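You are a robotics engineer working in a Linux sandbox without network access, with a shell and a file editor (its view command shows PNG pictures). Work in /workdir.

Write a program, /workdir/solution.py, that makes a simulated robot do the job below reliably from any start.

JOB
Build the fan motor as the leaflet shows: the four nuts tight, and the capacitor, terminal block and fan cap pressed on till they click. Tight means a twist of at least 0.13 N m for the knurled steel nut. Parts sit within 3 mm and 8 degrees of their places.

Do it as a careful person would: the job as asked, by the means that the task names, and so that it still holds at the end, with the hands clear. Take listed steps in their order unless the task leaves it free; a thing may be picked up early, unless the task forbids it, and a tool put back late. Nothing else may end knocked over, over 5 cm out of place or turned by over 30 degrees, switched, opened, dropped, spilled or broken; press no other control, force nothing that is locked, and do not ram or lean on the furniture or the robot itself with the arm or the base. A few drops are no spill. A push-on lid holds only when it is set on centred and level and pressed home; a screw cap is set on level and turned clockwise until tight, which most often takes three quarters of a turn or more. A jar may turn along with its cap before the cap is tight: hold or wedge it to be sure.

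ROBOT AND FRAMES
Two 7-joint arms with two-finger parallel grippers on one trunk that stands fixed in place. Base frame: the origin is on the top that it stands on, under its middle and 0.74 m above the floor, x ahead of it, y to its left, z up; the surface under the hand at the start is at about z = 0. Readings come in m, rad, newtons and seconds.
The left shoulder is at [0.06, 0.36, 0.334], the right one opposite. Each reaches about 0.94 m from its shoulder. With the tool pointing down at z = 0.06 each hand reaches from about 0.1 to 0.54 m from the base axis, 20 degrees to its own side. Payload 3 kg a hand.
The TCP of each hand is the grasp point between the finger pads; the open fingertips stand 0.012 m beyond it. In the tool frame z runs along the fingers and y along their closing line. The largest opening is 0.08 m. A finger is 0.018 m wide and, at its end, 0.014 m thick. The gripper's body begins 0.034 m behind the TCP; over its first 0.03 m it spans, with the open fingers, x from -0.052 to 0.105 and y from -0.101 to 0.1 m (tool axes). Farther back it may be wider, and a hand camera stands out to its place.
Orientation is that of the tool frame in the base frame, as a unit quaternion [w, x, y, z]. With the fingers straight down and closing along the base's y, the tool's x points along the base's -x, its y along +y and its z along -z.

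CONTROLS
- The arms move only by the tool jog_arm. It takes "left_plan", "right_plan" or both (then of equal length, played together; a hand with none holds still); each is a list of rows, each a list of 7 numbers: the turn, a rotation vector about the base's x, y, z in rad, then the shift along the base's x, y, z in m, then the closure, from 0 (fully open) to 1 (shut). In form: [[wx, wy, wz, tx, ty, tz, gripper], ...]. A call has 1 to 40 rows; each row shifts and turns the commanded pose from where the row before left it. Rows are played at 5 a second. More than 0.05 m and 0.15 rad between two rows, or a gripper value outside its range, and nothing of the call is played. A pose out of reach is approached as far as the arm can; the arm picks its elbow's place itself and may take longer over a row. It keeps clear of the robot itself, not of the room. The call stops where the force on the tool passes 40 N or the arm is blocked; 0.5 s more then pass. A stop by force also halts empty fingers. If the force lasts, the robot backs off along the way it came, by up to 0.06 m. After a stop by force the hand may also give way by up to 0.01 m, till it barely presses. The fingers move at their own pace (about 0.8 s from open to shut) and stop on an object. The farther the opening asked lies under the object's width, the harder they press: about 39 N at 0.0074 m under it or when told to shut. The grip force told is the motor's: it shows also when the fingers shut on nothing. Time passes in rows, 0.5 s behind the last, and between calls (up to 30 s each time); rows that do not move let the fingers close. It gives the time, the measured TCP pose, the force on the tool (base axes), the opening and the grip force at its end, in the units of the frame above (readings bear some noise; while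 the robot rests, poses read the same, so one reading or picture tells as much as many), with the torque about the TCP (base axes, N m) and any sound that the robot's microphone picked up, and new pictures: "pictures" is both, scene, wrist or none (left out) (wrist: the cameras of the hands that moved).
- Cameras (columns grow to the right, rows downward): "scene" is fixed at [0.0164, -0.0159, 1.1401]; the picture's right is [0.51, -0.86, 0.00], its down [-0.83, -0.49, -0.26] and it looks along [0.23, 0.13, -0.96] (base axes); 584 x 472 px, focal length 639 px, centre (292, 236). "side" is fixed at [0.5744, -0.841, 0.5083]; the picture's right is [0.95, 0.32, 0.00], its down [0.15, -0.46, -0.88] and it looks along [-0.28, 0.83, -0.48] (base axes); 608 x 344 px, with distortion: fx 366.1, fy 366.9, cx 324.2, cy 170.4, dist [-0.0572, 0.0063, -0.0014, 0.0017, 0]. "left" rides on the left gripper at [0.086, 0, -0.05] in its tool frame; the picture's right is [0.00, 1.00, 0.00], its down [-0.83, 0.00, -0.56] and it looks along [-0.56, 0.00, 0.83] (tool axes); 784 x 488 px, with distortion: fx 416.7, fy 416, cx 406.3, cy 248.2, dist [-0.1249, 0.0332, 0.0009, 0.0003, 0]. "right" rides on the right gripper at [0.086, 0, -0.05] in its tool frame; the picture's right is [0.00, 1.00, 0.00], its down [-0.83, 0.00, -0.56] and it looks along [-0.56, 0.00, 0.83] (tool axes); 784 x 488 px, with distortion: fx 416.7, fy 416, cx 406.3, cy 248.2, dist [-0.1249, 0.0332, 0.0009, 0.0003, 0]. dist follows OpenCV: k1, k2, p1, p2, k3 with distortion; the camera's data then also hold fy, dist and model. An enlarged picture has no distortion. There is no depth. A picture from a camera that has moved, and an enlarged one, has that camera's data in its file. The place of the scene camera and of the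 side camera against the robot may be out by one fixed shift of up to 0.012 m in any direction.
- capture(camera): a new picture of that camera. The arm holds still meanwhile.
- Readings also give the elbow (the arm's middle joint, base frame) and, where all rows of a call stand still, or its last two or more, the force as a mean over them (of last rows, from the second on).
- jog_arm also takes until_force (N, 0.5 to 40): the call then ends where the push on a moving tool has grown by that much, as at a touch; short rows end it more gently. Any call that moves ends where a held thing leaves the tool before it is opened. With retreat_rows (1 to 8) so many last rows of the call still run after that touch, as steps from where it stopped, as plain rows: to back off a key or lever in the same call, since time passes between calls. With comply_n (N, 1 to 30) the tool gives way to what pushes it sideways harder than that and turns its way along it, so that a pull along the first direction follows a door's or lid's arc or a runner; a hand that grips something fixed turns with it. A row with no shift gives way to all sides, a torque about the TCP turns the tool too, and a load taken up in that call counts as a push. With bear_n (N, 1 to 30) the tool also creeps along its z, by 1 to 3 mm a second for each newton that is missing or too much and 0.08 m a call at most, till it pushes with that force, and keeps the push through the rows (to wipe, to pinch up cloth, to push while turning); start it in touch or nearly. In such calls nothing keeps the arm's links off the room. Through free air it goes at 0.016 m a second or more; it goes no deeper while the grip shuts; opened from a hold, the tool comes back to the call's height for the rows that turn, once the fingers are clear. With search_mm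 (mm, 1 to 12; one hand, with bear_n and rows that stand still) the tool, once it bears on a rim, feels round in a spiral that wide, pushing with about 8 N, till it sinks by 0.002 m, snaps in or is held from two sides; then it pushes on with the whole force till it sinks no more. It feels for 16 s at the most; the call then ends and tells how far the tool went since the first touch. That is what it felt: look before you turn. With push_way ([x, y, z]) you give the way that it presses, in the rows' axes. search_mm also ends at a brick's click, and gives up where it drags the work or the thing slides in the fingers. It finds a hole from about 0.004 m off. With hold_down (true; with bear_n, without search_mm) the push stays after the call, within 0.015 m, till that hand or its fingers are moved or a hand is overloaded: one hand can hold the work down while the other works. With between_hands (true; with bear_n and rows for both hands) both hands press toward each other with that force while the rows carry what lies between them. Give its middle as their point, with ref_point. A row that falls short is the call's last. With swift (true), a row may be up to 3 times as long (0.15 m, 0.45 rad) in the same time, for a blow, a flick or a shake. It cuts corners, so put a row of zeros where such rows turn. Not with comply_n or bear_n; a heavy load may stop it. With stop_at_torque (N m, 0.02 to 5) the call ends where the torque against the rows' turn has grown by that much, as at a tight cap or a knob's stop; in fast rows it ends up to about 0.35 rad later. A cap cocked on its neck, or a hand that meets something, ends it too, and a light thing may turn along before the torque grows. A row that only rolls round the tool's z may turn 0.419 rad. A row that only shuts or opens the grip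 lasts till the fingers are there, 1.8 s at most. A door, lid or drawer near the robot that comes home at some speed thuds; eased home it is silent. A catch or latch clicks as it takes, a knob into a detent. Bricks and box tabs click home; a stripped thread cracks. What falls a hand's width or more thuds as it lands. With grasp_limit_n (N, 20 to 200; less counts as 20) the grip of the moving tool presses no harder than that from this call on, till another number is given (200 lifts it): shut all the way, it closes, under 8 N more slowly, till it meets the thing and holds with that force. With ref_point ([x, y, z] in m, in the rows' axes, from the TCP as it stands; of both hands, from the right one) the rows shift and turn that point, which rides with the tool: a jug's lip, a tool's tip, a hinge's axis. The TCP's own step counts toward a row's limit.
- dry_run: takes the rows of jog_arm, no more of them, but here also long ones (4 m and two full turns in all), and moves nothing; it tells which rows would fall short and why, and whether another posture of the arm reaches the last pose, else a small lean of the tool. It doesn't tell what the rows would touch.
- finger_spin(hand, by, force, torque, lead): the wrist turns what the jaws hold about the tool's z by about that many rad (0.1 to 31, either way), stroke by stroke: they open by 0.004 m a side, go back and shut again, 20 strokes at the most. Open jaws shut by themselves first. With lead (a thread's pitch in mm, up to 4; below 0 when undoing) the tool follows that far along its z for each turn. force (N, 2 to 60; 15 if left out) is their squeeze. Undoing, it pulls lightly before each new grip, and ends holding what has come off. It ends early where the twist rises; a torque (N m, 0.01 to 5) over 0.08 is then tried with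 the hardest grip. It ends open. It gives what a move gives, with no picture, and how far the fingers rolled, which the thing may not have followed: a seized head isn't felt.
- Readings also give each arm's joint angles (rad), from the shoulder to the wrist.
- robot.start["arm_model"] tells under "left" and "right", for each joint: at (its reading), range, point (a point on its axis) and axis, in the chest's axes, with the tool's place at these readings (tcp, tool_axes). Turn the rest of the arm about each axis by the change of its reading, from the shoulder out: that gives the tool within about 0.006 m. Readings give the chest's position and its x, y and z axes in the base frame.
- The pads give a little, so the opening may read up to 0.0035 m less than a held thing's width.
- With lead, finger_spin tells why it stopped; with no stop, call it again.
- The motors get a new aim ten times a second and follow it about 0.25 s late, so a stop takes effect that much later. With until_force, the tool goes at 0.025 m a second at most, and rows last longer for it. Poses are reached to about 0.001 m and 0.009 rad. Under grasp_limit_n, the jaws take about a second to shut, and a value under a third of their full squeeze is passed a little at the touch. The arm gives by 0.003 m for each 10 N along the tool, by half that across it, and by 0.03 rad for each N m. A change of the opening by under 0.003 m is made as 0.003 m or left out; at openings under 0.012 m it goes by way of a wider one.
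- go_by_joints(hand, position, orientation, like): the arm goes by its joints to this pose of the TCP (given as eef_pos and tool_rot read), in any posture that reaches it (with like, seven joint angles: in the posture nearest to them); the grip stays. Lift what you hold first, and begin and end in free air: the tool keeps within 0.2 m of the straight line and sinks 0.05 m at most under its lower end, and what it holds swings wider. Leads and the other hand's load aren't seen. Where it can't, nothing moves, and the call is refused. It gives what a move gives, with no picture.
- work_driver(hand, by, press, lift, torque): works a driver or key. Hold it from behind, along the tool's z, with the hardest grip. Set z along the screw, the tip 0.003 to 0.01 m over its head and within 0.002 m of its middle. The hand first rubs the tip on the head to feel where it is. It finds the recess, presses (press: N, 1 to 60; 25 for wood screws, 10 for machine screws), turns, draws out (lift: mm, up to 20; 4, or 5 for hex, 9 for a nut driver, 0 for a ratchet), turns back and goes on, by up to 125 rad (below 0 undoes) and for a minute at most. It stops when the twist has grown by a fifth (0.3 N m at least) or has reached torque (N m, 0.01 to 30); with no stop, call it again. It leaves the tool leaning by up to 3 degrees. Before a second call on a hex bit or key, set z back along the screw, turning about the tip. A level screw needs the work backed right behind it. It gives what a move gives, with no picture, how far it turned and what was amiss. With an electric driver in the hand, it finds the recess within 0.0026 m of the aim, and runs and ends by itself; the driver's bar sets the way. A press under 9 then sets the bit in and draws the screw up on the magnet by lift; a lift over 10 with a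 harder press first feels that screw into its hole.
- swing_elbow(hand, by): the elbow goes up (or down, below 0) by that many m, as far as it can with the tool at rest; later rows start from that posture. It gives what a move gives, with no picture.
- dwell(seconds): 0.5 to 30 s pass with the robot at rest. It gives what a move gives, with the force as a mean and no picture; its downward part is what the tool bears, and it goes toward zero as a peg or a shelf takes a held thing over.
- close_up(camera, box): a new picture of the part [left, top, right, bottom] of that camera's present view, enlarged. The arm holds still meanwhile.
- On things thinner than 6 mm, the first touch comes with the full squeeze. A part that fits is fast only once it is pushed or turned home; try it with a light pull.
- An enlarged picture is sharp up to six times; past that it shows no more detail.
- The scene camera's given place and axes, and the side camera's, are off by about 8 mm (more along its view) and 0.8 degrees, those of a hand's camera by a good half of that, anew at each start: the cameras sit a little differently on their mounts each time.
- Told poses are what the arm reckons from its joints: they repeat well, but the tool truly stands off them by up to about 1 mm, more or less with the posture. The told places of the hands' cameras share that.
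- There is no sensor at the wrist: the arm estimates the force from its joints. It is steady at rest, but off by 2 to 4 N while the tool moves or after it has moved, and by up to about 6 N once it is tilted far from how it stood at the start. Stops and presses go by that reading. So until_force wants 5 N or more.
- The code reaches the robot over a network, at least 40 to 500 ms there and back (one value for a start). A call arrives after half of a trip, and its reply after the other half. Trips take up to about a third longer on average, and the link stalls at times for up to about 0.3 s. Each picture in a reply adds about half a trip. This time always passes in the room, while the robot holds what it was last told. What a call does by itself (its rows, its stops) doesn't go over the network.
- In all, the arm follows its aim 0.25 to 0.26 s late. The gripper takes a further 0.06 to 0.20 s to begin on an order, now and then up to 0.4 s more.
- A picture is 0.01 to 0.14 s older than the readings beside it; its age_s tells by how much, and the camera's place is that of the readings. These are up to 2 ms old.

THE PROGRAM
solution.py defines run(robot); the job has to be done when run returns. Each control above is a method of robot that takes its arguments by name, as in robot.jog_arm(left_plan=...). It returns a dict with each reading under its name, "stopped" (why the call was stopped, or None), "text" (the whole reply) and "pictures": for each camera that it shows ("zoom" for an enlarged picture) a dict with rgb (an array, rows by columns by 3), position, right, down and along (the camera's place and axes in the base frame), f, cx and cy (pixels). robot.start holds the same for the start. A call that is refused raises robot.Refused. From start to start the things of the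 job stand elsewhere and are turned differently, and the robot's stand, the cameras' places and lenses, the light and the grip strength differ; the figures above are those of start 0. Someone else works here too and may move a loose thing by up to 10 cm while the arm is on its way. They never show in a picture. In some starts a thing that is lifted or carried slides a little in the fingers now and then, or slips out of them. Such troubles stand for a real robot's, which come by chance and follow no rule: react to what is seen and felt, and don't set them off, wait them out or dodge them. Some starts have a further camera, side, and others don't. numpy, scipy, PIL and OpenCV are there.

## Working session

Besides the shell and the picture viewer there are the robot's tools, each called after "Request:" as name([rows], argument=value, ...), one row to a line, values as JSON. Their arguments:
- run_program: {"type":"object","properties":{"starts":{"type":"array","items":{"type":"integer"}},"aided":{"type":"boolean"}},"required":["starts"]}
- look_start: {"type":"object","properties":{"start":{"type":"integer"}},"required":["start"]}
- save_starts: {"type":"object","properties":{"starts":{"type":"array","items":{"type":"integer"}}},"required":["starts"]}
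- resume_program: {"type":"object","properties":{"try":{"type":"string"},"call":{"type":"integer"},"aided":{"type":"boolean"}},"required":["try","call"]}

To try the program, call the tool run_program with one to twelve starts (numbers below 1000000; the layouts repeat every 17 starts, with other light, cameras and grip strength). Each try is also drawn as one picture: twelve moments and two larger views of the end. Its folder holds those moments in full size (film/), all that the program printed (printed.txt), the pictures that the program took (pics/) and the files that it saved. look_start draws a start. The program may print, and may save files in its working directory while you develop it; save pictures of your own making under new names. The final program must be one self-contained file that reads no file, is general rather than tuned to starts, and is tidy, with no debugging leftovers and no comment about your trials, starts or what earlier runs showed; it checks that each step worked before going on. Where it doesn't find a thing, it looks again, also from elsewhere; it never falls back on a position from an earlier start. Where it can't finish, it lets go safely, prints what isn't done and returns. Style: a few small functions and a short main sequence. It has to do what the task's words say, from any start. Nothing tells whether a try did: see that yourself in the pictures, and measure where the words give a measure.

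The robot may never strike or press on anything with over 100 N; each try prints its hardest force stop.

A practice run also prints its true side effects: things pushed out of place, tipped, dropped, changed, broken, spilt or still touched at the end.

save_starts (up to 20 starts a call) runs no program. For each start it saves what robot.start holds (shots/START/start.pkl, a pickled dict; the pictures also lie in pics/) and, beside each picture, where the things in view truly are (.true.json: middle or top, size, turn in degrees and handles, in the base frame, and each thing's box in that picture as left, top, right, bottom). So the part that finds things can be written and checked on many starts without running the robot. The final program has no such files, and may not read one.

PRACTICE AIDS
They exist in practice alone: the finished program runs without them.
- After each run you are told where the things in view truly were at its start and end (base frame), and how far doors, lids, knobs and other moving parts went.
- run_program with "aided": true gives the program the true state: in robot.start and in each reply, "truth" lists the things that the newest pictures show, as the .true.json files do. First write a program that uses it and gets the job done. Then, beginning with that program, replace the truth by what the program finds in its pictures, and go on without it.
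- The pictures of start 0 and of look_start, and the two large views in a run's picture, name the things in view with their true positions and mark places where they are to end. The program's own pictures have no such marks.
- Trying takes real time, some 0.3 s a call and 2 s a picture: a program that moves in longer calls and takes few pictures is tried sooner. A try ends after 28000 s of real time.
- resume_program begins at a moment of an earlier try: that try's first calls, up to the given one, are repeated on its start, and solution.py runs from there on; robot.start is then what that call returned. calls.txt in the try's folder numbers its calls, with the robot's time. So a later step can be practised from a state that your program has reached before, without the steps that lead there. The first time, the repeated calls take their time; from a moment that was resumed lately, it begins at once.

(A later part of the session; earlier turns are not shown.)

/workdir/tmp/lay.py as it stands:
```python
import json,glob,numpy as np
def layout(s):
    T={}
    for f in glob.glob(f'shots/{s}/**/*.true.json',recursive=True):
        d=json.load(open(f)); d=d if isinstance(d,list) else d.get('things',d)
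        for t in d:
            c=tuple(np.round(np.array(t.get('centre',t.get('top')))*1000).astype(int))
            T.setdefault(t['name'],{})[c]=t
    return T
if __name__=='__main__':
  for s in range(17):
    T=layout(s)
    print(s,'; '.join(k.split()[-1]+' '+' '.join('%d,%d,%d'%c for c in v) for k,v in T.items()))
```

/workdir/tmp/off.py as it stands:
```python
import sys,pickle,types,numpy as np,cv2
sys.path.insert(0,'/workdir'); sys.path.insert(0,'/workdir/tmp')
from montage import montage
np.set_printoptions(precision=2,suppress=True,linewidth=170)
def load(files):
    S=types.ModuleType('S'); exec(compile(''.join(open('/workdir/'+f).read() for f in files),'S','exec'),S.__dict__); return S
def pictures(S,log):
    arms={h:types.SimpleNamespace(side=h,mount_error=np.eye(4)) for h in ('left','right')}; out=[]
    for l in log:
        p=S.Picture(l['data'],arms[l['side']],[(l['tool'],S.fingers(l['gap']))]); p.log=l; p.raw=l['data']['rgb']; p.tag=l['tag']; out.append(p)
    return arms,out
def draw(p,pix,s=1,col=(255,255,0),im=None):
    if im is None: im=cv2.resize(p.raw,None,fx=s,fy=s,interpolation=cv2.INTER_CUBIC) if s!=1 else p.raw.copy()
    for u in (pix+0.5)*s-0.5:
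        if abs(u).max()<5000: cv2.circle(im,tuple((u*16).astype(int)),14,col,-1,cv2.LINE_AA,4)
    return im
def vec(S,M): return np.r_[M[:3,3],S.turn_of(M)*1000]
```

```bash
cd /workdir && cat src/f_cell.py src/g_find.py
```

```text
# ---------------------------------------------------------------- the work place

class Part:
    def __init__(self, name, frame):
        self.name, self.kind, self.shape, self.frame = name, KINDS[name], KINDS[name].shape, frame
        self.built = name == "base"
        self.in_hand, self.upward, self.attempts = None, UP, 0

    @property
    def middle(self):
        return apply(self.frame, self.shape.middle)

    @property
    def cloud(self):
        return apply(self.frame, self.shape.cloud)

    def face(self, direction):
        """Of the part's own directions in which it has a face or its round side, the nearest one."""
        if abs(direction[2]) > 0.7:
            return np.sign(direction[2]) * UP
        across = direction * [1, 1, 0]
        if self.name == "block":
            across *= abs(across) == abs(across).max()
        return across / norm(across)

    def stand(self, upward):
        """Takes it that one of the part's own directions points straight up."""
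        self.frame = about(self.middle, swing(self.frame[:3, :3] @ upward, UP)) @ self.frame


def unfold(robot):
    """Brings both hands in front of their shoulders, clear of the shelf."""
    plans = {}
    for side, shoulder in SHOULDER.items():
        step = np.array([350, shoulder[1], 250]) / 1000 - robot.start[f"{side}_eef_pos"]
        plans[f"{side}_plan"] = [[0, 0, 0, *map(float, step / 14), 0]] * 14 + [[0] * 7] * 3
    return robot.jog_arm(**plans, pictures="wrist")


class Cell:
    """The robot and what is known about the things round it."""

    def __init__(self, robot):
        self.robot, self.room, self.unseen = robot, room_cloud(), Box((0, 650), (-650, 700), (110, 110)).cloud(15)
        self.parts, self.lost, self.mistaken, self.flat, self.done = [], [], [], [], []
        reply = unfold(robot)
        self.arms, self.at_work = [Arm(self, side, reply) for side in SHOULDER], None

    def named(self, name):
        return [part for part in self.parts if part.name == name]

    @property
    def base(self):
        return self.named("base")[0]

    def standing(self, but=None):
        return [part for part in self.parts if part is not but and part.in_hand is None]

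    def obstacles(self, but=None):
        return np.vstack([self.room, self.unseen] + [part.cloud for part in self.standing(but)])

    def call_on(self, arm):
        """Gives the table to one arm."""
        if self.at_work is not arm:
            arm.other.rest()
            self.at_work = arm

    def arms_for(self, place):
        return sorted(self.arms, key=lambda arm: abs(norm((place - SHOULDER[arm.side])[:2]) - 430))

    def lose(self, part):
        self.lost.append(part)
        if not part.built:
            self.parts.remove(part)

    def move_base(self, frame):
        change = frame @ inv(self.base.frame)
        for part in self.parts:
            if part.built:
                part.frame = change @ part.frame


def look(arm, centre, radius):
    """An enlarged picture of what lies within a radius of a point."""
    lens, cell = arm.lens, arm.cell
    seen = apply(inv(arm.tool @ arm.told_mount @ arm.mount_error), centre)
    corners = seen + [[-1.6 * radius, -radius, 0], [1.6 * radius, radius, 0]]
    corners[:, :2] = np.clip(corners[:, :2] / seen[2], -1.2, 1.2) * seen[2]
    matrix = np.array([[lens["f"], 0, lens["cx"]], [0, lens["fy"], lens["cy"]], [0, 0, 1]])
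    pixels = cv2.projectPoints(corners, np.zeros(3), np.zeros(3), matrix, np.array(lens["dist"]))[0].reshape(2, 2)
    size = np.array(lens["rgb"].shape[1::-1])
    half = np.clip((pixels[1] - pixels[0]) / 2, size / 12, size / 2)
    middle = np.clip(pixels.mean(axis=0), half, size - half)
    data = cell.robot.close_up(camera=arm.side, box=[int(v) for v in (*middle - half, *middle + half)])["pictures"]["zoom"]
    arm.tool = camera_pose(data) @ inv(arm.told_mount)
    screens = [(arm.tool, fingers(arm.gap))] + [(part.frame, part.shape.solids) for part in cell.standing()
                                                if norm(part.middle - centre) < radius + 120]
    if arm.load:
        screens.append((arm.tool @ arm.load.in_hand, arm.load.shape.solids))
    return Picture(data, arm, screens)


def view_pose(arm, centre, yaw, pitch, distance):
    turned = spin(z=yaw) @ spin(y=pitch) @ DOWN
    return shift(*centre - apply(turned @ arm.told_mount, [0, 0, distance])) @ turned


def view(arm, centre, radius=500, distance=350, yaw=0.0, pitch=0.6, aside=0.0):
    """A list of one picture of a point from about the given side, or an empty one if the arm cannot get there."""
    bearing, mirror = np.arctan2(*(centre - SHOULDER[arm.side])[1::-1]), SENSE[arm.side][0]
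    changes = itertools.product((0, -0.4, 0.4), (0, 0.15, -0.15, 0.3, -0.3), (0, 30, -30), (0, -50, 50, -100, 100))
    try:
        arm.cell.call_on(arm)
        arm.reach([(2 * abs(turn) + 3 * abs(tip) + abs(back) / 60 + abs(step) / 40,
                    [view_pose(arm, centre, bearing + mirror * (yaw + turn), pitch + tip, distance + back)
                     @ shift(y=mirror * (aside + step))]) for turn, tip, back, step in changes])
    except Trouble:
        return []
    return [look(arm, centre, radius)]


def rough_mount(arm, pictures, back):
    """Shifts the camera and the base till they agree, the camera being set back so far: (score, mount error, base)."""
    arm.mount_error, frame, shape = shift(z=-back), arm.cell.base.frame, arm.cell.base.shape
    for reach in (25, 15, 8):
        scores, frames = zip(*[picture.match(shape, frame, reach) for picture in pictures])
        steps = [(found - frame)[:3, 3] for found in frames]
        askew = np.mean([step @ picture.camera[:3, :3] for step, picture in zip(steps, pictures)], axis=0)
        arm.mount_error = arm.mount_error @ shift(*-askew)
        steps = [step - picture.camera[:3, :3] @ askew for step, picture in zip(steps, pictures)]
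        frame = shift(*np.mean(steps, axis=0)[:2]) @ frame
    return sum(scores), arm.mount_error, level(frame, 0)


def calibrate(arm):
    """Finds how the camera sits on the hand from several views of the base."""
    base, pictures = arm.cell.base, []
    for yaw, pitch, aside in ((0, 0.6, 100), (0, 0.6, -100), (-0.9, 0, 0), (1.1, 0, 0), (3.0, 0, 0)):
        pictures += view(arm, base.middle - 15 * UP, 80, 250, yaw, pitch, aside)
    trials = [rough_mount(arm, pictures, back) for back in range(-24, 25, 6) if len(pictures) >= 3]
    for _, arm.mount_error, frame in sorted(trials, key=lambda trial: -trial[0])[:3]:
        frame, _ = fit(base.shape, frame, pictures, (3, 3, 1, 0.003, 0.003, 0.02), (16, 12, 8, 5, 3, 2, 2),
                       (4, 4, 6, 0.012, 0.012, 0.012))
        if min(fit(base.shape, frame, [picture], (0.1,) * 3 + (0.001,) * 3, (2,))[1] for picture in pictures) > 0.55:
            arm.cell.move_base(frame)
            arm.calibrated = True
            return
    arm.mount_error = np.eye(4)


# ---------------------------------------------------------------- finding the parts

# The side from which the camera looks, and the places that the left arm shows it; mirrored for the right arm.
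TOURS = [(0, [(430, 60), (430, 400), (200, 440), (190, 110)]), (0.9, [(520, 380), (330, 500), (90, 500), (130, 60), (340, 0)]),
         (-0.9, [(430, 60), (480, 450), (250, 330), (150, 160)])]


def seeds(picture):
    """(strength, pixel) of the places at which edges run in many directions, as they do on small things."""
    field = picture.field(2) * norm(picture.field(2), axis=2, keepdims=True)
    mix = cv2.GaussianBlur(norm(field, axis=2), (0, 0), 3) - norm(cv2.GaussianBlur(field, (0, 0), 3), axis=2)
    peaks = (mix == cv2.dilate(mix, np.ones((11, 11)))) & (mix > 0.25)
    return zip(mix[peaks], 2.0 * np.argwhere(peaks)[:, ::-1])


def unexplained(cell, pictures):
    """(picture, pixel) of the seeds on the table that no known thing accounts for, the strongest first."""
    known, found = cKDTree(np.vstack([cell.room] + [part.cloud for part in cell.standing()])), []
    for picture in pictures:
        for strength, pixel in seeds(picture):
            ray = np.linspace(picture.place(pixel, 3), picture.place(pixel, 200), 70)
            if (picture.shows(pixel, 12) and -40 < ray[0, 0] < 700 and abs(ray[0, 1]) < 720
                    and picture.unscreened(ray[0] + ring(2, 0)[:, :3]).all()
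                    and known.query(ray, distance_upper_bound=6)[0].min() > 6):
                found.append((strength, picture, pixel))
    return [seed[1:] for seed in sorted(found, key=lambda seed: -seed[0])]


def tint(picture, pixels):
    red, green, blue = picture.sample(pixels[None])[0].T
    return np.array([np.mean(0.72 * red > np.maximum(green, blue)), np.mean(0.8 * green > np.maximum(red, blue))])


def likeness(picture, kind, frame):
    """How much the picture looks like a part in a pose, in outline and colour."""
    score = picture.match(kind.shape, frame, 1)[0] * min(picture.clear_share(kind.shape, frame) / 0.6, 1)
    colours = tint(picture, picture.pixels(apply(frame, kind.shape.cloud[::3])))
    return score - 0.5 * max(norm(colours - kind.tint) - 0.15, 0)


def rests(kind, tips, anchor):
    """Poses in which a part may rest on the table or on a mat, with its anchor over the origin."""
    frames = []
    for tip in tips:
        symmetry = kind.symmetry if abs(tip[2, 2]) > 0.5 else 1
        count = int(1.1 * kind.shape.radius + 20)
        frames += [turn @ tip @ shift(*-anchor) for turn in yaws(count)[:count // symmetry + 1 if symmetry else 1]]
    return [shift(z=3 - apply(frame, kind.shape.hull)[:, 2].min()) @ frame for frame in frames]


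def cross_check(picture, pictures, kind, frame):
    """Fits a pose seen in one picture to all that show the place, and tells how well the best two bear it out."""
    middle = apply(frame, kind.shape.middle)
    views = [other for other in pictures if other is not picture and other.arm.calibrated and other.faces(middle)
             and other.unscreened(middle[None]).all()] + [picture]
    frame, _ = fit(kind.shape, frame, views, (4, 4, 4, 0.06, 0.06, 0.06), (5, 3, 2, 2))
    scores = sorted(likeness(other, kind, frame) for other in views)
    lowest = apply(frame, kind.shape.hull)[:, 2].min()
    return np.mean(([scores[0] - 0.2] + scores)[-2:]) - max(-4 - lowest, lowest - 17, 0) / 30, frame


def distinct(found, shape):
    """Of (score, pose) finds the best one at each place, the best first."""
    kept = []
    for score, frame in sorted(found, key=lambda find: -find[0]):
        if all(norm(apply(frame - other, shape.middle)) > 14 for _, other in kept):
            kept.append((score, frame))
    return kept


def candidates(cell, name, pictures, tips, wanted):
    """(score, pose) of what look like parts of a kind that are not known yet, the likeliest first."""
    kind, found = KINDS[name], []
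    tried = [place for mistaken, place in cell.mistaken if mistaken == name]
    anchor = np.array([*AXIS, 20.0]) if name == "base" else kind.shape.middle
    frames, reach = rests(kind, tips, anchor), np.clip(0.8 * kind.shape.radius, 10, 26)
    for picture, pixel in unexplained(cell, pictures):
        place = picture.place(pixel, apply(frames[0], anchor)[2])
        colours = tint(picture, pixel + ring(5, 0)[:, :2])
        if any(norm(place - other) < 10 for other in tried) or (np.subtract(kind.tint, colours) > 0.75).any():
            continue
        tried.append(place)
        starts = [shift(*picture.place(pixel, apply(frame, anchor)[2])[:2]) @ frame for frame in frames]
        (score, frame), start = max(((picture.match(kind.shape, start, reach), start) for start in starts),
                                    key=lambda trial: trial[0][0])
        seen = apply(frame, anchor)
        for raised in (0, 10) if score > 0.27 else ():
            place = picture.place(picture.pixels(seen)[0], apply(start, anchor)[2] + raised)
            found = distinct(found + [cross_check(picture, pictures, kind, shift(*place - seen) @ frame)], kind.shape)
        if sum(score > (0.55 if kind.shape.radius > 55 else 0.75) for score, _ in found) >= wanted:
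            break
    return [find for find in found if find[0] > 0.35]


def variants(part):
    """A part's pose, and the same tipped, turned and, where it lies, end for end."""
    turns = [spin(*tilt * np.array([np.cos(a), np.sin(a)])) for tilt in (0.2, 0.45) for a in np.arange(8) * np.pi / 4]
    turns += [spin(z=yaw) for yaw in (0, 0.1, -0.1, 0.2, -0.2)]
    if abs(part.frame[2, 2]) < 0.7:
        turns += [spin(z=np.pi) @ turn for turn in turns]
    return [about(part.middle, turn) @ part.frame for turn in turns]


def recognise(part, picture):
    """Finds a part in an enlarged picture of its place, and tells whether it is there."""
    frame, _ = locate(part.shape, variants(part), [picture], 12, (3, 3, 3, 0.06, 0.06, 0.08))
    if likeness(picture, part.kind, frame) < 0.35:
        return False
    part.frame = frame
    return True


def confirmed(cell, part):
    """Whether a closer look bears a doubtful find out."""
    for arm in cell.arms_for(part.middle):
        for picture in view(arm, part.middle, part.shape.radius + 15, 270, pitch=0.15):
            if recognise(part, picture):
                return True
            cell.mistaken.append((part.name, part.middle))
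            return False
    return False


def missing(cell):
    return [name for name, kind in KINDS.items() if len(cell.named(name)) < kind.count]


def add_parts(cell, names, pictures):
    """Adds the parts that the pictures show: first those that rest in the usual way, then any."""
    for usual, name in itertools.product((True, False), names):
        kind = KINDS[name]
        wanted, tips = kind.count - len(cell.named(name)), kind.tips[:1] if usual else kind.tips[1:]
        for score, frame in candidates(cell, name, pictures, tips, wanted)[:wanted + 1] if wanted and tips else ():
            part = Part(name, frame)
            if name in missing(cell) and (score > 0.62 or part.built or confirmed(cell, part)):
                cell.parts.append(part)
                for picture in pictures:
                    picture.screens.append((part.frame, kind.shape.solids))


def find_leaflet(pictures):
    frames = [shift(x, y, 6) @ spin(z=yaw) @ spin(y=np.radians(-60))
              for x in range(450, 551, 25) for y in range(-150, 151, 25) for yaw in (-0.03, 0, 0.03)]
    score, frame = max((picture.match(LEAFLET, frame, 16) for picture in pictures for frame in frames
                        if picture.faces(frame[:3, 3], 100)), key=lambda trial: trial[0], default=(0, None))
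    return frame if score > 0.45 else None


def flat_spots(pictures):
    """Places in front of the robot round which some picture shows no edge at all."""
    disc = np.vstack([ring(radius, 0)[:, :3] for radius in range(2, 40, 3)])
    spots = []
    for place in itertools.product(range(130, 461, 15), range(-330, 331, 15), [3]):
        for picture in pictures:
            pixels = picture.pixels(disc + place) if picture.faces(place, 50) else None
            if pixels is not None and picture.shows(pixels).all():
                columns, rows = (pixels / 2).astype(int).T
                if norm(picture.field(2)[rows, columns], axis=1).max() < 0.7:
                    spots.append(place)
                    break
    return np.reshape(spots, (-1, 3))


def tour(cell, yaw, places):
    """Pictures of the whole table."""
    return [picture for arm in sorted(cell.arms, key=lambda arm: arm is not cell.at_work) for x, y in places
            for picture in view(arm, np.array([x, -SENSE[arm.side][0] * y, 0.0]), yaw=yaw)]


def calibrate_on_base(cell, pictures):
    """Finds the base and calibrates both cameras on it; forgets the base again if that fails."""
    add_parts(cell, ["base"], pictures)
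    for arm in sorted(cell.arms, key=lambda arm: arm is not cell.at_work):
        if cell.parts and not arm.calibrated:
            calibrate(arm)
            if not arm.calibrated:
                cell.parts.clear()


def survey(cell):
    """Tours the table till the leaflet, the base and all parts are found."""
    pictures = []
    for yaw, places in TOURS:
        latest = tour(cell, yaw, places)
        pictures += latest
        if not cell.parts:
            cell.room = room_cloud(find_leaflet(pictures))
            calibrate_on_base(cell, latest)
        if cell.parts:
            add_parts(cell, missing(cell), pictures)
        if set(missing(cell)) <= {"stand"}:
            cell.flat, cell.unseen = flat_spots(pictures), np.zeros((0, 3))
            return
    raise Trouble(f"not found: {', '.join(missing(cell))}")


def find_base_again(cell, picture):
    base = cell.base
    frames = [about(apply(base.frame, (*AXIS, 0)), spin(z=yaw)) @ level(base.frame, 0) for yaw in spaced(-0.8, 0.8, 0.04)]
    frame, _ = locate(base.shape, frames, [picture], 120, (5, 5, 0.5, 0.003, 0.003, 0.03))
    if picture.match(base.shape, frame, 1)[0] < 0.4:
        return False
    middle = apply(frame, base.shape.middle)
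    cell.move_base(shift(*picture.place(picture.pixels(middle)[0], base.middle[2]) - middle) @ frame)
    return True


def find_again(cell, part):
    """Looks for a thing that has gone from its place: first round that place, then all over the table."""
    place, pictures = part.middle * [1, 1, 0], []
    arms = [cell.at_work] if cell.at_work.load else cell.arms_for(place)
    nearby = (view(arm, place, yaw=yaw) for arm in arms for yaw in (0, 0.9, -0.9))
    for latest in itertools.chain(nearby, (tour(cell, *way) for way in TOURS if not cell.at_work.load)):
        pictures += latest
        if part.built:
            if any(find_base_again(cell, picture) for picture in latest):
                return
        elif latest:
            add_parts(cell, [part.name], pictures)
            if part.name not in missing(cell):
                return
    raise Trouble(f"the {part.name} was not found again")
```

```bash
cd /workdir && cat tmp/dev.py && cat tmp/f.py && wc -l tmp/fake.py && cat tmp/fake.py
```

```text
# ================================================================ dev layer
import pickle,time,sys,traceback
np.set_printoptions(precision=2,suppress=True,linewidth=200)
def vec(M): return np.r_[M[:3,3],turn_of(M)*1000]
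SPY=[]; LOG=[]; SUMMARY=[]; OVERLAYS=True
def log(*a):
    if not LOG: LOG.append(open('log.txt','w'))
    print(f'[{SPY[0].n} {SPY[0].time:.0f}s cpu{time.process_time():.0f} w{time.time()-SPY[0].t0:.0f}]' if SPY else '',*[round(float(x),2) if isinstance(x,(float,np.floating)) else x for x in a],file=LOG[0],flush=True)
class Spy:
    def __init__(s,robot): s.robot=robot; s.start=robot.start; s.Refused=robot.Refused; s.n=0; s.time=0; s.last={}; s.truth=[]; s.t0=time.time(); SPY[:]=[s]
    def __getattr__(s,name):
        def call(**k):
            s.n+=1
            try: r=getattr(s.robot,name)(**k)
            except s.Refused as e: log('   > REFUSED',name,str(e)[:200]); raise
            s.time=r.get('time_s',s.time); s.truth=r.get('truth') or []
            if name!='close_up':
                s.last=r; opts={a:b for a,b in k.items() if a in('until_force','bear_n','search_mm','by','force','torque')}
                for l in r['text'].split('\n'):
                    if l and not l.startswith(('time_s','left_','right_','chest','stops so','left joints allow','right joints allow','pictures','head','hardest')): log('   >',name,opts or '',l[:330].split('the force on the tool changed')[0])
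            return r
        return call
def overlay(p,items,name=''):
    if not OVERLAYS: return
    im=np.ascontiguousarray(p.rgb.clip(0,255).astype(np.uint8))
    for shape,frame in items:
        for u in p.outline(shape,frame)[1]:
            if abs(u).max()<5000: cv2.circle(im,tuple((u*16).astype(int)),16,(255,255,0),-1,cv2.LINE_AA,4)
    cv2.imwrite(f'o{SPY[0].n:03d}{name}.jpg',im[...,::-1],[1,80])
def name_of(shape): return next((n for n,k in KINDS.items() if k.shape is shape),'?')
def after(name,hook=None,before=None):
    f=globals()[name]
    def g(*a,**k):
        token=before(*a,**k) if before else None
        r=f(*a,**k)
        if hook: hook(r,token,*a,**k)
        return r
    globals()[name]=g
def force(arm): return np.array(SPY[0].last.get(arm.side+'_wrist_force',[0,0,0]))
def true_error(n,middle):
    try:
        T=SPY[0].truth; T=T.get('things',[]) if isinstance(T,dict) else T
        c=[(np.array(t['centre'])*1000,t.get('tilt')) for t in T if 'centre' in t and t['name'].split()[-1].startswith(n[:4])]
        c,tilt=min(c,key=lambda c:norm(c[0]-middle)); return f'ERR{(middle-c).round(1)}t{tilt}'
    except Exception: return ''
def h_locate(r,t,shape,frames,pictures,reach,doubt):
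    p=pictures[-1]; n=name_of(shape); who=sys._getframe(2).f_code.co_name; near=nearest(frames,r[0]) if len(frames)<2 else None
    log('  see',who,n,'fit',r[1],'like',likeness(p,KINDS[n],r[0]),'clear',p.clear_share(shape,r[0]),vec(r[0]),*(['d',(apply(r[0]-near,shape.middle))] if near is not None else []),true_error(n,apply(r[0],shape.middle)))
    overlay(p,[(shape,r[0])],'_'+n)
after('locate',h_locate)
def h_load(r,t,arm): log('  held',arm.load.name,'gap',arm.gap,vec(inv(DOWN)@t),'change',vec(arm.load.in_hand@inv(t)))
after('check_load',h_load,lambda arm:arm.load.in_hand.copy())
after('close_on',lambda r,t,arm,part: log('  gripped',part.name,arm.gap,'want',width_at(part,part.in_hand),'N',SPY[0].last.get(arm.side+'_grasp_force'),force(arm)))
after('pick',before=lambda arm,part,path: log('PICK',arm.side,part.name,part.middle,'top',path[0][:3,3],'tool',vec(path[2]),arm.joints))
after('set_down',lambda r,t,arm: log('  set down',t.middle,t.frame[2,:3]),lambda arm:(log('SET',arm.side),arm.load)[1])
after('install',before=lambda arm,step: log('INSTALL',arm.side,step.name,step.place))
after('lower',lambda r,t,arm,step,tool: log('  lowered',(arm.tool-tool)[:3,3],force(arm),arm.joints,repr(arm.heard)))
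after('let_go',lambda r,t,arm,step,play=4: log('  let go',arm.gap,force(arm),repr(arm.heard)))
for s_ in STEPS:
    if s_.finish.__name__=='let_go': s_.finish=let_go
after('calibrate',lambda r,t,arm: log('CAL',arm.side,arm.calibrated,vec(arm.mount_error),vec(arm.cell.base.frame)))
after('candidates',lambda r,t,cell,name,*a: log('  cand',name,*[f'{s:.2f}@{apply(f,KINDS[name].shape.middle).round()}' for s,f in r[:6]]))
after('find_again',before=lambda cell,part: log('FIND',part.name,part.middle))
after('find_leaflet',lambda r,t,p: log('leaflet',None if r is None else vec(r)))
after('mend',before=lambda arm,part,h:(log('MEND',part.name,h),SUMMARY.append(f'{SPY[0].n}: mend {part.name} {h:.1f}')))
after('view',lambda r,t,arm,centre,*a,**k: r or log('  no view',arm.side,centre))
_fit=fit
def proud(arm,part,_proud=proud):
    global fit
    seen=[]
    def fit(*a): r=_fit(*a); seen.append((r[1],r[0],a[2][0])); return r
    try: h=_proud(arm,part)
    finally: fit=_fit
    s,f,p=max(seen,key=lambda x:x[0]); log('  proud',part.name,h,'fit',s,'like',likeness(p,part.kind,f),'clear',p.clear_share(part.shape,f),vec(inv(part.frame)@f),true_error(part.name,part.middle)); overlay(p,[(part.shape,f)],'_built_'+part.name)
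    return h
def _trouble(self,*a):
    Exception.__init__(self,*a); log('TROUBLE',*a,'in',*[f.name for f in traceback.extract_stack()[-6:-1] if f.name!='g'])
    if not isinstance(self,OutOfReach): SUMMARY.append(f'{SPY[0].n}: {str(a[0])[:60]}')
Trouble.__init__=_trouble
def _cmd(self,control,_c=Arm.command,**k):
    r=_c(self,control,**k)
    if 'bear_n' in k or control=='finger_spin' or ('until_force' in k and r['stopped']): log('     at',self.tool[:3,3],force(self),r.get(self.side+'_moment'),'gap',self.gap)
    return r
Arm.command=_cmd
def save_state(cell,step):
    st=dict(parts=[(p.name,p.frame,p.built) for p in cell.parts],room=cell.room.astype(np.float32),flat=cell.flat,done=len(cell.done),at_work=cell.at_work.side,
            arms={a.side:(a.told_mount,a.mount_error,a.parked) for a in cell.arms})
    if cell.done: st['room']=None
    pickle.dump(st,open(f'state{SPY[0].n:03d}_{len(cell.done)}{step.name}.pkl','wb')); log('STEP',len(cell.done),step.name)
after('build',before=save_state)
RESUME=None
def resumed(robot):
    import glob,os
    global unfold
    st=pickle.load(open(RESUME,'rb')); SPY[0].n=int(RESUME.split('state')[-1][:3])
    def unfold(r): return r.jog_arm(left_plan=[[0]*7],right_plan=[[0]*7],pictures='wrist')
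    cell=_Cell(robot); cell.room=pickle.load(open(glob.glob(os.path.dirname(RESUME)+'/state*_0bearing.pkl')[0],'rb'))['room'].astype(float)
    cell.flat,cell.unseen,cell.done=st['flat'],np.zeros((0,3)),STEPS[:st['done']]
    for k,f,b in st['parts']: p=Part(k,f); p.built=b; cell.parts.append(p)
    for a in cell.arms:
        a.told_mount,a.mount_error,a.parked=st['arms'][a.side]; a.calibrated=True
        if a.side==st['at_work']: cell.at_work=a
    return cell
_run,_Cell=run,Cell
def run(robot):
    global Cell,survey,build
    if RESUME:
        Cell=resumed; survey=lambda cell:None; b=build; build=lambda cell,step: step in cell.done or b(cell,step)
    try: _run(Spy(robot))
    except Exception: log(traceback.format_exc()); print(traceback.format_exc()[-700:])
    print('calls',SPY[0].n,'cpu',round(time.process_time()),'|','; '.join(SUMMARY)[:900])
import sys,os; sys.path.insert(0,'/workdir/tmp')
from off import *
from fake import Fake
import lay,time
os.chdir('/workdir')
for st in map(int,sys.argv[1:]):
    S=load(['src/'+f for f in sorted(os.listdir('src'))]+['tmp/dev.py'])
    r=Fake(S,st); F=pickle.load(open(f'tmp/found{st}.pkl','rb')); os.makedirs(f'/tmp/fake{st}',exist_ok=True); S.LOG.append(open(f'/tmp/fake{st}/log.txt','w'))
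    S.OVERLAYS=False; S.locate=lambda shape,frames,*a: (frames[0],1.0); S.recognise=lambda *a: True; S.proud=lambda *a: 0; S.pickle=types.SimpleNamespace(dump=lambda *a:0); S.open=lambda *a:None
    def survey(cell):
        r.cell=cell; cell.room=S.room_cloud()
        S.tour(cell,*S.TOURS[0]); cell.room=F['room']
        cell.parts=[S.Part(n,f) for n,f in F['parts']]; cell.flat=np.array(F['flat']); cell.unseen=np.zeros((0,3))
        for p in cell.parts:
            if p.frame[2,2]>.99: p.stand(S.UP)
        K=int(os.environ.get('FROM',0))
        for step in S.STEPS[:K]:
            p=[p for p in cell.named(step.name) if not p.built][0]; p.frame=cell.base.frame@step.seat; p.built=True; cell.done.append(step)
    S.survey=survey
    S.build=lambda cell,step,b=S.build: step in cell.done or (len(cell.done)<int(os.environ.get('TO',99)) and b(cell,step))
    def close_on(arm,part,f=S.close_on): r.width=S.width_at(part,S.inv(arm.tool)@part.frame)/1000; f(arm,part)
    S.close_on=close_on
    t=time.time(); print(st,end=' '); S.run(r); print('   hops',r.hops,'%.0fs'%(time.time()-t),flush=True)
34 tmp/fake.py
"""kinematics-only stand-in for the robot"""
import pickle,numpy as np,sys
sys.path.insert(0,'/workdir/tmp'); import lay
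class Fake:
    class Refused(Exception): pass
    def __init__(s,S,start):
        s.S=S; s.start=pickle.load(open(f'/workdir/shots/{start}/start.pkl','rb')); s.r=dict(s.start); s.r['text']=''
        s.start['truth']=[t for v in lay.layout(start).values() for t in v.values()]
        s.start['truth'].sort(key=lambda t:t['name']!='motor base')
        s.q={h:np.array(s.start[h+'_joint angles']) for h in ('left','right')}; s.n=0; s.hops=0
    def tool(s,h):
        p,R=s.S.link_frames(h,s.q[h])[-1]; T=np.eye(4); T[:3,:3]=R[0]; T[:3,3]=p[0]; return T
    def out(s):
        r=dict(s.r); s.n+=1
        for h in s.q:
            T=s.tool(h); r[h+'_eef_pos']=T[:3,3]/1000; r[h+'_tool_rot']=np.roll(s.S.Rotation.from_matrix(T[:3,:3]).as_quat(),1); r[h+'_joint angles']=s.q[h]
            C=T@s.S.MOUNT; r['pictures']=dict(r['pictures']); r['pictures'][h]=dict(s.start['pictures'][h],position=C[:3,3]/1000,right=C[:3,0],down=C[:3,1],along=C[:3,2])
        return r
    def jog_arm(s,**k):
        for h in s.q:
            T=s.tool(h)
            for row in k.get(h+'_plan',[]):
                T=T.copy(); T[:3,:3]=s.S.Rotation.from_rotvec(row[:3]).as_matrix()@T[:3,:3]; T[:3,3]+=np.array(row[3:6])*1000
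                s.q[h]=s.S.follow(h,s.q[h][None],T)[0][0]; s.r[h+'_finger_gap']=0.08*(1-row[6]) or s.width
        return dict(s.out(),heard='snap' if 'bear_n' in k else '')
    def finger_spin(s,by,**k): return {**s.out(),'fingers rolled':by}
    def go_by_joints(s,hand,position,orientation,like):
        s.q[hand]=np.array(like); s.hops+=1; return s.out()
    def close_up(s,camera,box):
        r=s.out(); r['pictures']={'zoom':r['pictures'][camera]}; return r

LEAF={}
def leaflet(start):
    T=lay.layout(start); sl=np.array(list(T['distance sleeve'])); return sl
```

```bash
cd /workdir && cat tmp/pa.py tmp/pc.py tmp/pe.py tmp/pf.py tmp/off.py | head -150; ls runs | tail -8; ls runs/*026* | head -40
```

```text
import sys,os,re,glob; sys.path.insert(0,'/workdir/tmp')
from off import *
S=load(['src/'+f for f in sorted(os.listdir('/workdir/src'))])
R=[r for f in sorted(glob.glob('/workdir/runs/027*/probe.pkl')) for r in pickle.load(open(f,'rb'))]
room=S.room_cloud(); pole=room[np.hypot(room[:,0]+30,room[:,1])<200]; cols=room[(abs(room[:,1])>250)&(room[:,0]<150)&(room[:,2]<141)&(abs(room[:,1])<460)]
TP,TC=S.cKDTree(pole),S.cKDTree(cols)
def gaps(side,j,other):
    P=S.ball_places(side,j)[0]; Rr=S.BALLS[:,4]; o='left' if side=='right' else 'right'; Q=S.ball_places(o,other)[0]; out=[]
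    d=TP.query(P[5:])[0]-Rr[5:]; out.append((d.min(),'pole',d.argmin()+5,int(P[d.argmin()+5,2])))
    d=TC.query(P[5:])[0]-Rr[5:]; out.append((d.min(),'col'+('O' if P[d.argmin()+5,1]*S.SHOULDER[side][1]>0 else 'X'),d.argmin()+5,int(P[d.argmin()+5,2])))
    D=np.linalg.norm(P[14:,None]-P[:5],axis=-1)-Rr[14:,None]-Rr[:5]; i,k=np.unravel_index(D.argmin(),D.shape); out.append((D.min(),'self',i+14,k))
    D=np.linalg.norm(P[:,None]-Q,axis=-1)-Rr[:,None]-Rr; i,k=np.unravel_index(D.argmin(),D.shape); out.append((D.min(),'other',i,k))
    return sorted(out)
if __name__=='__main__':
    print(R[0]['dry']); print(R[1]['dry']); print(R[0]['stop'][2])
    from collections import Counter
    print(Counter(g[1] for r in R for g in r['goes'])); print(Counter(r.get('err','')[:60] for r in R)); print(Counter(re.sub(r'[\d.]+','',str(r['stop'][1]))[:100] for r in R if 'stop' in r))
from pa import *
from fake import Fake
import json
def cell_from(run,state,st):
    r=Fake(S,st); cell=S.Cell(r); z=pickle.load(open(f'/workdir/runs/{run}/{state}','rb'))
    cell.room=pickle.load(open(glob.glob(f'/workdir/runs/{run}/state*_0bearing.pkl')[0],'rb'))['room'].astype(float)
    cell.flat,cell.unseen,cell.done=z['flat'],np.zeros((0,3)),S.STEPS[:z['done']]
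    for k,f,b in z['parts']: p=S.Part(k,f); p.built=b; cell.parts.append(p)
    for a in cell.arms:
        a.told_mount,a.mount_error,a.parked=z['arms'][a.side]; a.calibrated=True; r.q[a.side]=a.parked
        if a.side==z['at_work']: cell.at_work=a
    for a in cell.arms: a.take_readings(r.out())
    r.cell=cell
    return r,cell
if __name__=='__main__':
  for run,state,q,k in (('026_start22','state416_13block.pkl',[1.03,.12,.05,2.67,-.01,.5,-1.76],13),('026_start17','state213_6sleeve.pkl',[.53,.18,.04,2.75,-.04,.45,1.23],6)):
    r,cell=cell_from(run,state,5); arm=cell.at_work; arm.joints=np.array(q); tree=S.cKDTree(cell.obstacles())
    for plain in (True,False):
      for c,a,p,ch in S.pick_options(cell,S.STEPS[k],plain)[:1]:
        cost,path,j=a.plans(ch,tree)[0]; route=a.route(j,tree); print(run,plain,a.side,p.middle,path[0][:3,3],'cost',cost)
        for s,g in zip([a.joints,*route],route):
            for t in np.linspace(0,1,9): x=s+t*(g-s); print('  ',x,'lim %.2f'%S.limit_margin(x),S.link_frames(a.side,x)[-1][0][0].round(),*['%.0f %s %d %d|'%u for u in gaps(a.side,x,a.other.parked)[:2]])
from pc import *
import time
for run,state,q,side,k,fr in (('026_start24','state690_16cap.pkl',[1.55,.58,-1.69,2.92,.65,1.35,-.41],'right',16,[174.79,-375.82,-1.,3.26,5.58,-99.99]),('026_start27','state088_1stator.pkl',[-1.46,-1.31,1.32,2.88,.91,1.76,-.91],'left',1,[220.57,399.67,2.16,-1.14,-150.37,0.07])):
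    r,cell=cell_from(run,state,5); arm=[a for a in cell.arms if a.side==side][0]; cell.at_work=arm
    p=cell.named(S.STEPS[k].name)[0]; print(S.vec if 0 else '',vec(S,p.frame)); p.frame=S.pose(fr[:3],np.array(fr[3:])/1000); tree=S.cKDTree(cell.obstacles())
    print('top',['%.0f %s %d %d|'%u for u in gaps(side,np.array(q),arm.other.parked)[:3]])
    for a in cell.arms:
        ch=S.pick_choices(a,p,False); pl=a.plans(ch,tree); print(a.side,len(ch),len(pl))
        for cost,path,j in pl[:4]:
            jj=j[None]
            for t in S.between(path[0],path[1],20)+S.between(path[1],path[2],20): jj,ok=S.follow(a.side,jj,t)
            t0=time.time(); rt=a.route(j,tree); a0=a.joints; a.joints=np.array(q); rt2=a is arm and a.route(j,tree); a.joints=a0
            print('   %.1f'%cost,path[0][:3,3],path[2][:3,2],jj[0],['%.0f %s %d %d'%u for u in gaps(a.side,jj[0],a.other.parked)[:2]],'route',rt and len(rt),rt2 and len(rt2))
    j=np.array(q)[None]; T=np.eye(4); tip,ax=S.link_frames(side,j)[-1]; T[:3,:3]=ax[0]; T[:3,3]=tip[0]
    for t in S.between(T,S.shift(z=170-T[2,3])@T,10): j,ok=S.follow(side,j,t); print(ok,j[0],arm.clearance(j,tree,True),['%.0f %s %d %d'%u for u in gaps(side,j[0],arm.other.parked)[:2]])
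from pc import *
import time
def body(side,J,other):
    P=S.ball_places(side,J); Rr=S.BALLS[:,4]; o='left' if side=='right' else 'right'; Q=S.ball_places(o,other)
    return np.min([(TC.query(P[:,5:])[0]-Rr[5:]).min(1),S.ball_gaps(P,Rr,Q,Rr),S.ball_gaps(P[:,14:],Rr[14:],P[:,:5],Rr[:5])+5,(TP.query(P[:,5:])[0]-Rr[5:]).min(1)+20],axis=0)
for run,state,k,fr in (('026_start24','state690_16cap.pkl',16,[174.79,-375.82,-1.,3.26,5.58,-99.99]),('026_start27','state088_1stator.pkl',1,[220.57,399.67,2.16,-1.14,-150.37,0.07])):
    r,cell=cell_from(run,state,5)
    for a in cell.arms: a.rest(); print(a.parked)
    p=cell.named(S.STEPS[k].name)[0]; p.frame=S.pose(fr[:3],np.array(fr[3:])/1000); cloud=cell.obstacles(p); tree=S.cKDTree(cloud); near=cloud[tree.query_ball_point(p.middle,250)]
    for a in cell.arms:
        print(p.name,a.side)
        for lean in (-.8,-.65,-.52,-.35,-.18,0,.18,.35,.5,.65,.8,.95,1.1):
            row=[]
            for f in S.yaws(24):
                t=S.leaning(p.frame@S.shift(z=p.kind.grip)@f@S.DOWN,lean); J=S.postures(a.side,t,.02); J=J[S.limit_margin(J)>.05]
                if S.hand_room(t,S.opening_for(p,t),near)<=.5: row.append('  #'); continue
                if not len(J): row.append('  .'); continue
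                J=J[a.clearance(J,tree,False)>5]
                row.append('%3.0f'%body(a.side,J,a.other.parked).max() if len(J) else '  x')
            print('%5.2f'%lean,*row)
import sys,pickle,types,numpy as np,cv2
sys.path.insert(0,'/workdir'); sys.path.insert(0,'/workdir/tmp')
from montage import montage
np.set_printoptions(precision=2,suppress=True,linewidth=170)
def load(files):
    S=types.ModuleType('S'); exec(compile(''.join(open('/workdir/'+f).read() for f in files),'S','exec'),S.__dict__); return S
def pictures(S,log):
    arms={h:types.SimpleNamespace(side=h,mount_error=np.eye(4)) for h in ('left','right')}; out=[]
    for l in log:
        p=S.Picture(l['data'],arms[l['side']],[(l['tool'],S.fingers(l['gap']))]); p.log=l; p.raw=l['data']['rgb']; p.tag=l['tag']; out.append(p)
    return arms,out
def draw(p,pix,s=1,col=(255,255,0),im=None):
    if im is None: im=cv2.resize(p.raw,None,fx=s,fy=s,interpolation=cv2.INTER_CUBIC) if s!=1 else p.raw.copy()
    for u in (pix+0.5)*s-0.5:
        if abs(u).max()<5000: cv2.circle(im,tuple((u*16).astype(int)),14,col,-1,cv2.LINE_AA,4)
    return im
def vec(S,M): return np.r_[M[:3,3],S.turn_of(M)*1000]
027_start17
027_start19
027_start22
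027_start23
027_start24
027_start25
027_start27
027_start28
runs/026_start17:
calls.txt
film
film.png
log.txt
o058_stator.jpg
o060_rotor.jpg
o069_bearing.jpg
o071_bearing.jpg
o073_bearing.jpg
o083_bearing.jpg
o084_base.jpg
o086_bearing.jpg
o087_base.jpg
o091_built_bearing.jpg
o094_stator.jpg
o096_stator.jpg
o098_stator.jpg
o103_stator.jpg
o104_base.jpg
o106_stator.jpg
o107_base.jpg
o111_built_stator.jpg
o115_rotor.jpg
o117_rotor.jpg
o119_rotor.jpg
o125_rotor.jpg
o126_base.jpg
o128_rotor.jpg
o129_base.jpg
o133_built_rotor.jpg
o139_sleeve.jpg
o141_sleeve.jpg
o143_sleeve.jpg
o148_sleeve.jpg
o149_base.jpg
o151_sleeve.jpg
o152_base.jpg
o156_built_sleeve.jpg
o160_sleeve.jpg
```

```bash
cd /workdir && grep -n "STEP" runs/026_start19/log.txt | cut -c1-80 | tr '\n' ';' ; echo; awk '/STEP 9 nut/,/STEP 10 nut/' runs/026_start19/log.txt | cut -c1-260
```

```text
20:[91 201s cpu83 w530] STEP 0 bearing;36:[114 245s cpu93 w627] STEP 1 stator;54:[137 282s cpu98 w713] STEP 2 rotor;70:[157 317s cpu103 w812] STEP 3 sleeve;86:[179 367s cpu117 w929] STEP 4 sleeve;102:[201 413s cpu128 w1023] STEP 5 sleeve;120:[231 467s cpu136 w1140] STEP 6 sleeve;137:[259 516s cpu144 w1232] STEP 7 shield;159:[282 553s cpu147 w1328] STEP 8 bearing;193:[334 654s cpu170 w1533] STEP 9 nut;228:[361 889s cpu186 w2275] STEP 10 nut;264:[390 1104s cpu198 w2968] STEP 11 nut;299:[418 1335s cpu210 w3804] STEP 12 nut;335:[445 1527s cpu220 w4533] STEP 13 block;371:[500 1616s cpu228 w4716] STEP 14 capacitor;405:[546 1702s cpu241 w4895] STEP 15 fan;423:[569 1739s cpu245 w4986] STEP 16 cap;
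[334 654s cpu170 w1533] STEP 9 nut
[337 676s cpu184 w1572] PICK right nut [226.9  134.68   5.58] top [228.5  133.99 210.  ] tool [  227.02   134.63    16.58   810.66 -3025.36   -11.74] [ 1.27  0.09 -0.03  2.3   0.02  0.75  0.7 ]
[338 676s cpu184 w1575]   see recognise nut fit 0.78 like 0.63 clear 1.0 [ 227.68  135.6    -1.02    5.37    2.54 -100.01] ERR[ 0.7  0.6 -1.5]t0
[340 679s cpu184 w1579]   see refine nut fit 0.76 like 0.73 clear 1.0 [ 227.7   135.48   -0.95   -1.5    -1.23 -100.02] d [-0.   -0.07  0.07] ERR[ 0.7  0.5 -1.5]t0
[342 682s cpu184 w1585]   see refine nut fit 0.31 like 0.55 clear 1.0 [ 227.68  135.43   -0.88   -5.64   -3.65 -100.02] d [-0.03 -0.02  0.08] ERR[ 0.7  0.5 -1.4]t0
[343 684s cpu184 w1587]   gripped nut 16.9 want 18.0 N 43.2 [-1.1 -1.9 -1.3]
[345 688s cpu185 w1597] INSTALL right nut (-69, -34, 73)
[347 691s cpu185 w1605]   see check_load nut fit 0.75 like 0.54 clear 1.0 [ 335.52  163.22  193.43    2.     -4.16 -925.1 ] d [0.08 0.3  0.03] ERR[ 0.5  0.2 -1.1]t0
[347 691s cpu185 w1605]   held nut gap 16.9 [   0.57    0.    -17.67    0.     -0.01 -529.4 ] change [ 0.   0.3  0.  -0.  -0.   0. ]
[348 691s cpu185 w1607]   see check_base base fit 0.76 like 0.69 clear 0.59 [  359.84    90.19    -0.1      0.2      0.58 -1713.11] d [ 0.61  0.18 -0.1 ] ERR[-0.2  0.2 -0.1]t0
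[350 693s cpu185 w1614]   see check_load nut fit 0.73 like 0.53 clear 1.0 [ 335.96  163.95   90.5    -3.16    4.03 -933.06] d [-0.05  0.02  0.07] ERR[-0. -0. -1.]t0
[350 693s cpu185 w1614]   held nut gap 16.9 [   0.57    0.3   -17.67    0.     -0.01 -529.4 ] change [ 0.    0.01  0.   -0.   -0.    0.  ]
[351 693s cpu186 w1616]   see check_base base fit 0.8 like 0.57 clear 0.5 [  359.65    90.11    -0.73    -0.63    -1.2  -1711.83] d [-0.2  -0.03 -0.73] ERR[-0.4  0.2 -0.7]t0
[352 697s cpu186 w1625]    > jog_arm {'until_force': 7} stopped in row 8 (right hand): 
[352 697s cpu186 w1625]      at [335.2 163.3  94. ] [ 0.4 -1.7 -1. ] [0.33, 0.17, 0.15] gap 16.9
[352 697s cpu186 w1625]   lowered [ 0.18  0.05 -0.85] [ 0.4 -1.7 -1. ] [ 1.1   0.49 -0.01  2.06  0.01  0.59  1.47] ''
[353 698s cpu186 w1629]   let go 24.8 [ 0.2 -1.7 -1. ] ''
[354 758s cpu186 w1772]    > finger_spin {'by': 16, 'force': 35, 'torque': 0.17} fingers rolled: 16.005
[354 758s cpu186 w1772]    > finger_spin {'by': 16, 'force': 35, 'torque': 0.17} strokes: 6
[354 758s cpu186 w1772]      at [336.2 162.6  91.8] [ 0.6 -1.9 -1.7] [0.22, 0.11, 0.06] gap 28.1
[355 818s cpu186 w1980]    > finger_spin {'by': 16, 'force': 35, 'torque': 0.17} fingers rolled: 16.005
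[355 818s cpu186 w1980]    > finger_spin {'by': 16, 'force': 35, 'torque': 0.17} strokes: 6
[355 818s cpu186 w1980]      at [335.1 163.5  91.2] [ 0.6 -1.3 -0.5] [0.07, 0.05, -0.05] gap 28.1
[356 853s cpu186 w2129]    > finger_spin {'by': 16, 'force': 35, 'torque': 0.17} fingers rolled: 5.637
[356 853s cpu186 w2129]    > finger_spin {'by': 16, 'force': 35, 'torque': 0.17} strokes: 4
[356 853s cpu186 w2129]    > finger_spin {'by': 16, 'force': 35, 'torque': 0.17} stopped: the twist at the wrist rose to the torque asked for
[356 853s cpu186 w2129]      at [335.3 163.   90.3] [ 0.3 -1.8  0.1] [0.33, 0.0, 0.01] gap 28.1
[357 864s cpu186 w2175]    > finger_spin {'by': 16, 'force': 35, 'torque': 0.17} fingers rolled: 0.035
[357 864s cpu186 w2175]    > finger_spin {'by': 16, 'force': 35, 'torque': 0.17} strokes: 2
[357 864s cpu186 w2175]    > finger_spin {'by': 16, 'force': 35, 'torque': 0.17} stopped: the twist at the wrist rose to the torque asked for
[357 864s cpu186 w2175]      at [335.2 163.   90.1] [-0.1 -1.1 -0.7] [0.23, 0.11, 0.13] gap 28.1
[358 885s cpu186 w2266]    > finger_spin {'by': 2, 'force': 60, 'torque': 0.3} fingers rolled: 2.007
[358 885s cpu186 w2266]    > finger_spin {'by': 2, 'force': 60, 'torque': 0.3} strokes: 3
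[358 885s cpu186 w2266]      at [335.3 162.9  89.9] [ 1.5 -0.8 -1.8] [0.14, 0.08, 0.05] gap 27.0
[360 887s cpu186 w2271]   proud nut 0.13 fit 0.87 like 0.72 clear 0.94 [-0.05 -0.3   0.03  6.93  0.05  0.  ] ERR[ 0.7  0.3 -0.3]t0
[361 889s cpu186 w2275] STEP 10 nut
```

```bash
cd /workdir && cat tmp/spins.py | head -40; grep -h "finger_spin" runs/026_start*/log.txt | sed 's/^\[[^]]*\]//' | sed 's/[0-9.]\+/N/g' | cut -c1-250 | sort | uniq -c | sort -rn | head -20
```

```text
import re,sys,glob
for d in sys.argv[1:]:
    L=open(d+'/log.txt').read().split('\n'); out=[]
    for i,l in enumerate(L):
        if 'INSTALL' in l and ' nut' in l: out.append('\n '+d[-7:]+l.split(']')[0].split()[0]+l.split('INSTALL')[1])
        if 'lowered' in l and out and 'nut' in [x for x in L[:i] if 'INSTALL' in x][-1]: out.append('q'+re.sub(r'\s+',' ',l.split('] [')[-1].split(']')[0]))
        m=re.search(r'fingers rolled: ([\d.-]+)',l)
        if m:
            blk=' '.join(L[i-1:i+4]); n=l.split()[0]; blk=' '.join(x for x in L[i-2:i+5] if x.startswith(n+' '))
            z=re.search(r' at \[ *\S+ +\S+ +([\d.]+)',blk)
            out.append('%.1f%s@%s'%(float(m[1]),'T' if 'twist' in blk else 'F' if 'force on' in blk else '',z[1] if z else ''))
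        if 'proud nut' in l: out.append('proud '+l.split('proud nut')[1].split()[0])
    print(*out)
    156     > finger_spin {'by': N, 'force': N, 'torque': N} strokes: N
    156     > finger_spin {'by': N, 'force': N, 'torque': N} fingers rolled: N
     81     > finger_spin {'by': N, 'force': N, 'torque': N} stopped: the twist at the wrist rose to the torque asked for
      3     > finger_spin {'by': N, 'force': N, 'torque': N} stopped: the force on the tool passed its limit at N N (the readings are from after the stop); the commanded pose is now the measured one
      1     > finger_spin {'by': N, 'force': N, 'torque': N} stopped: the grip shut on nothing
```

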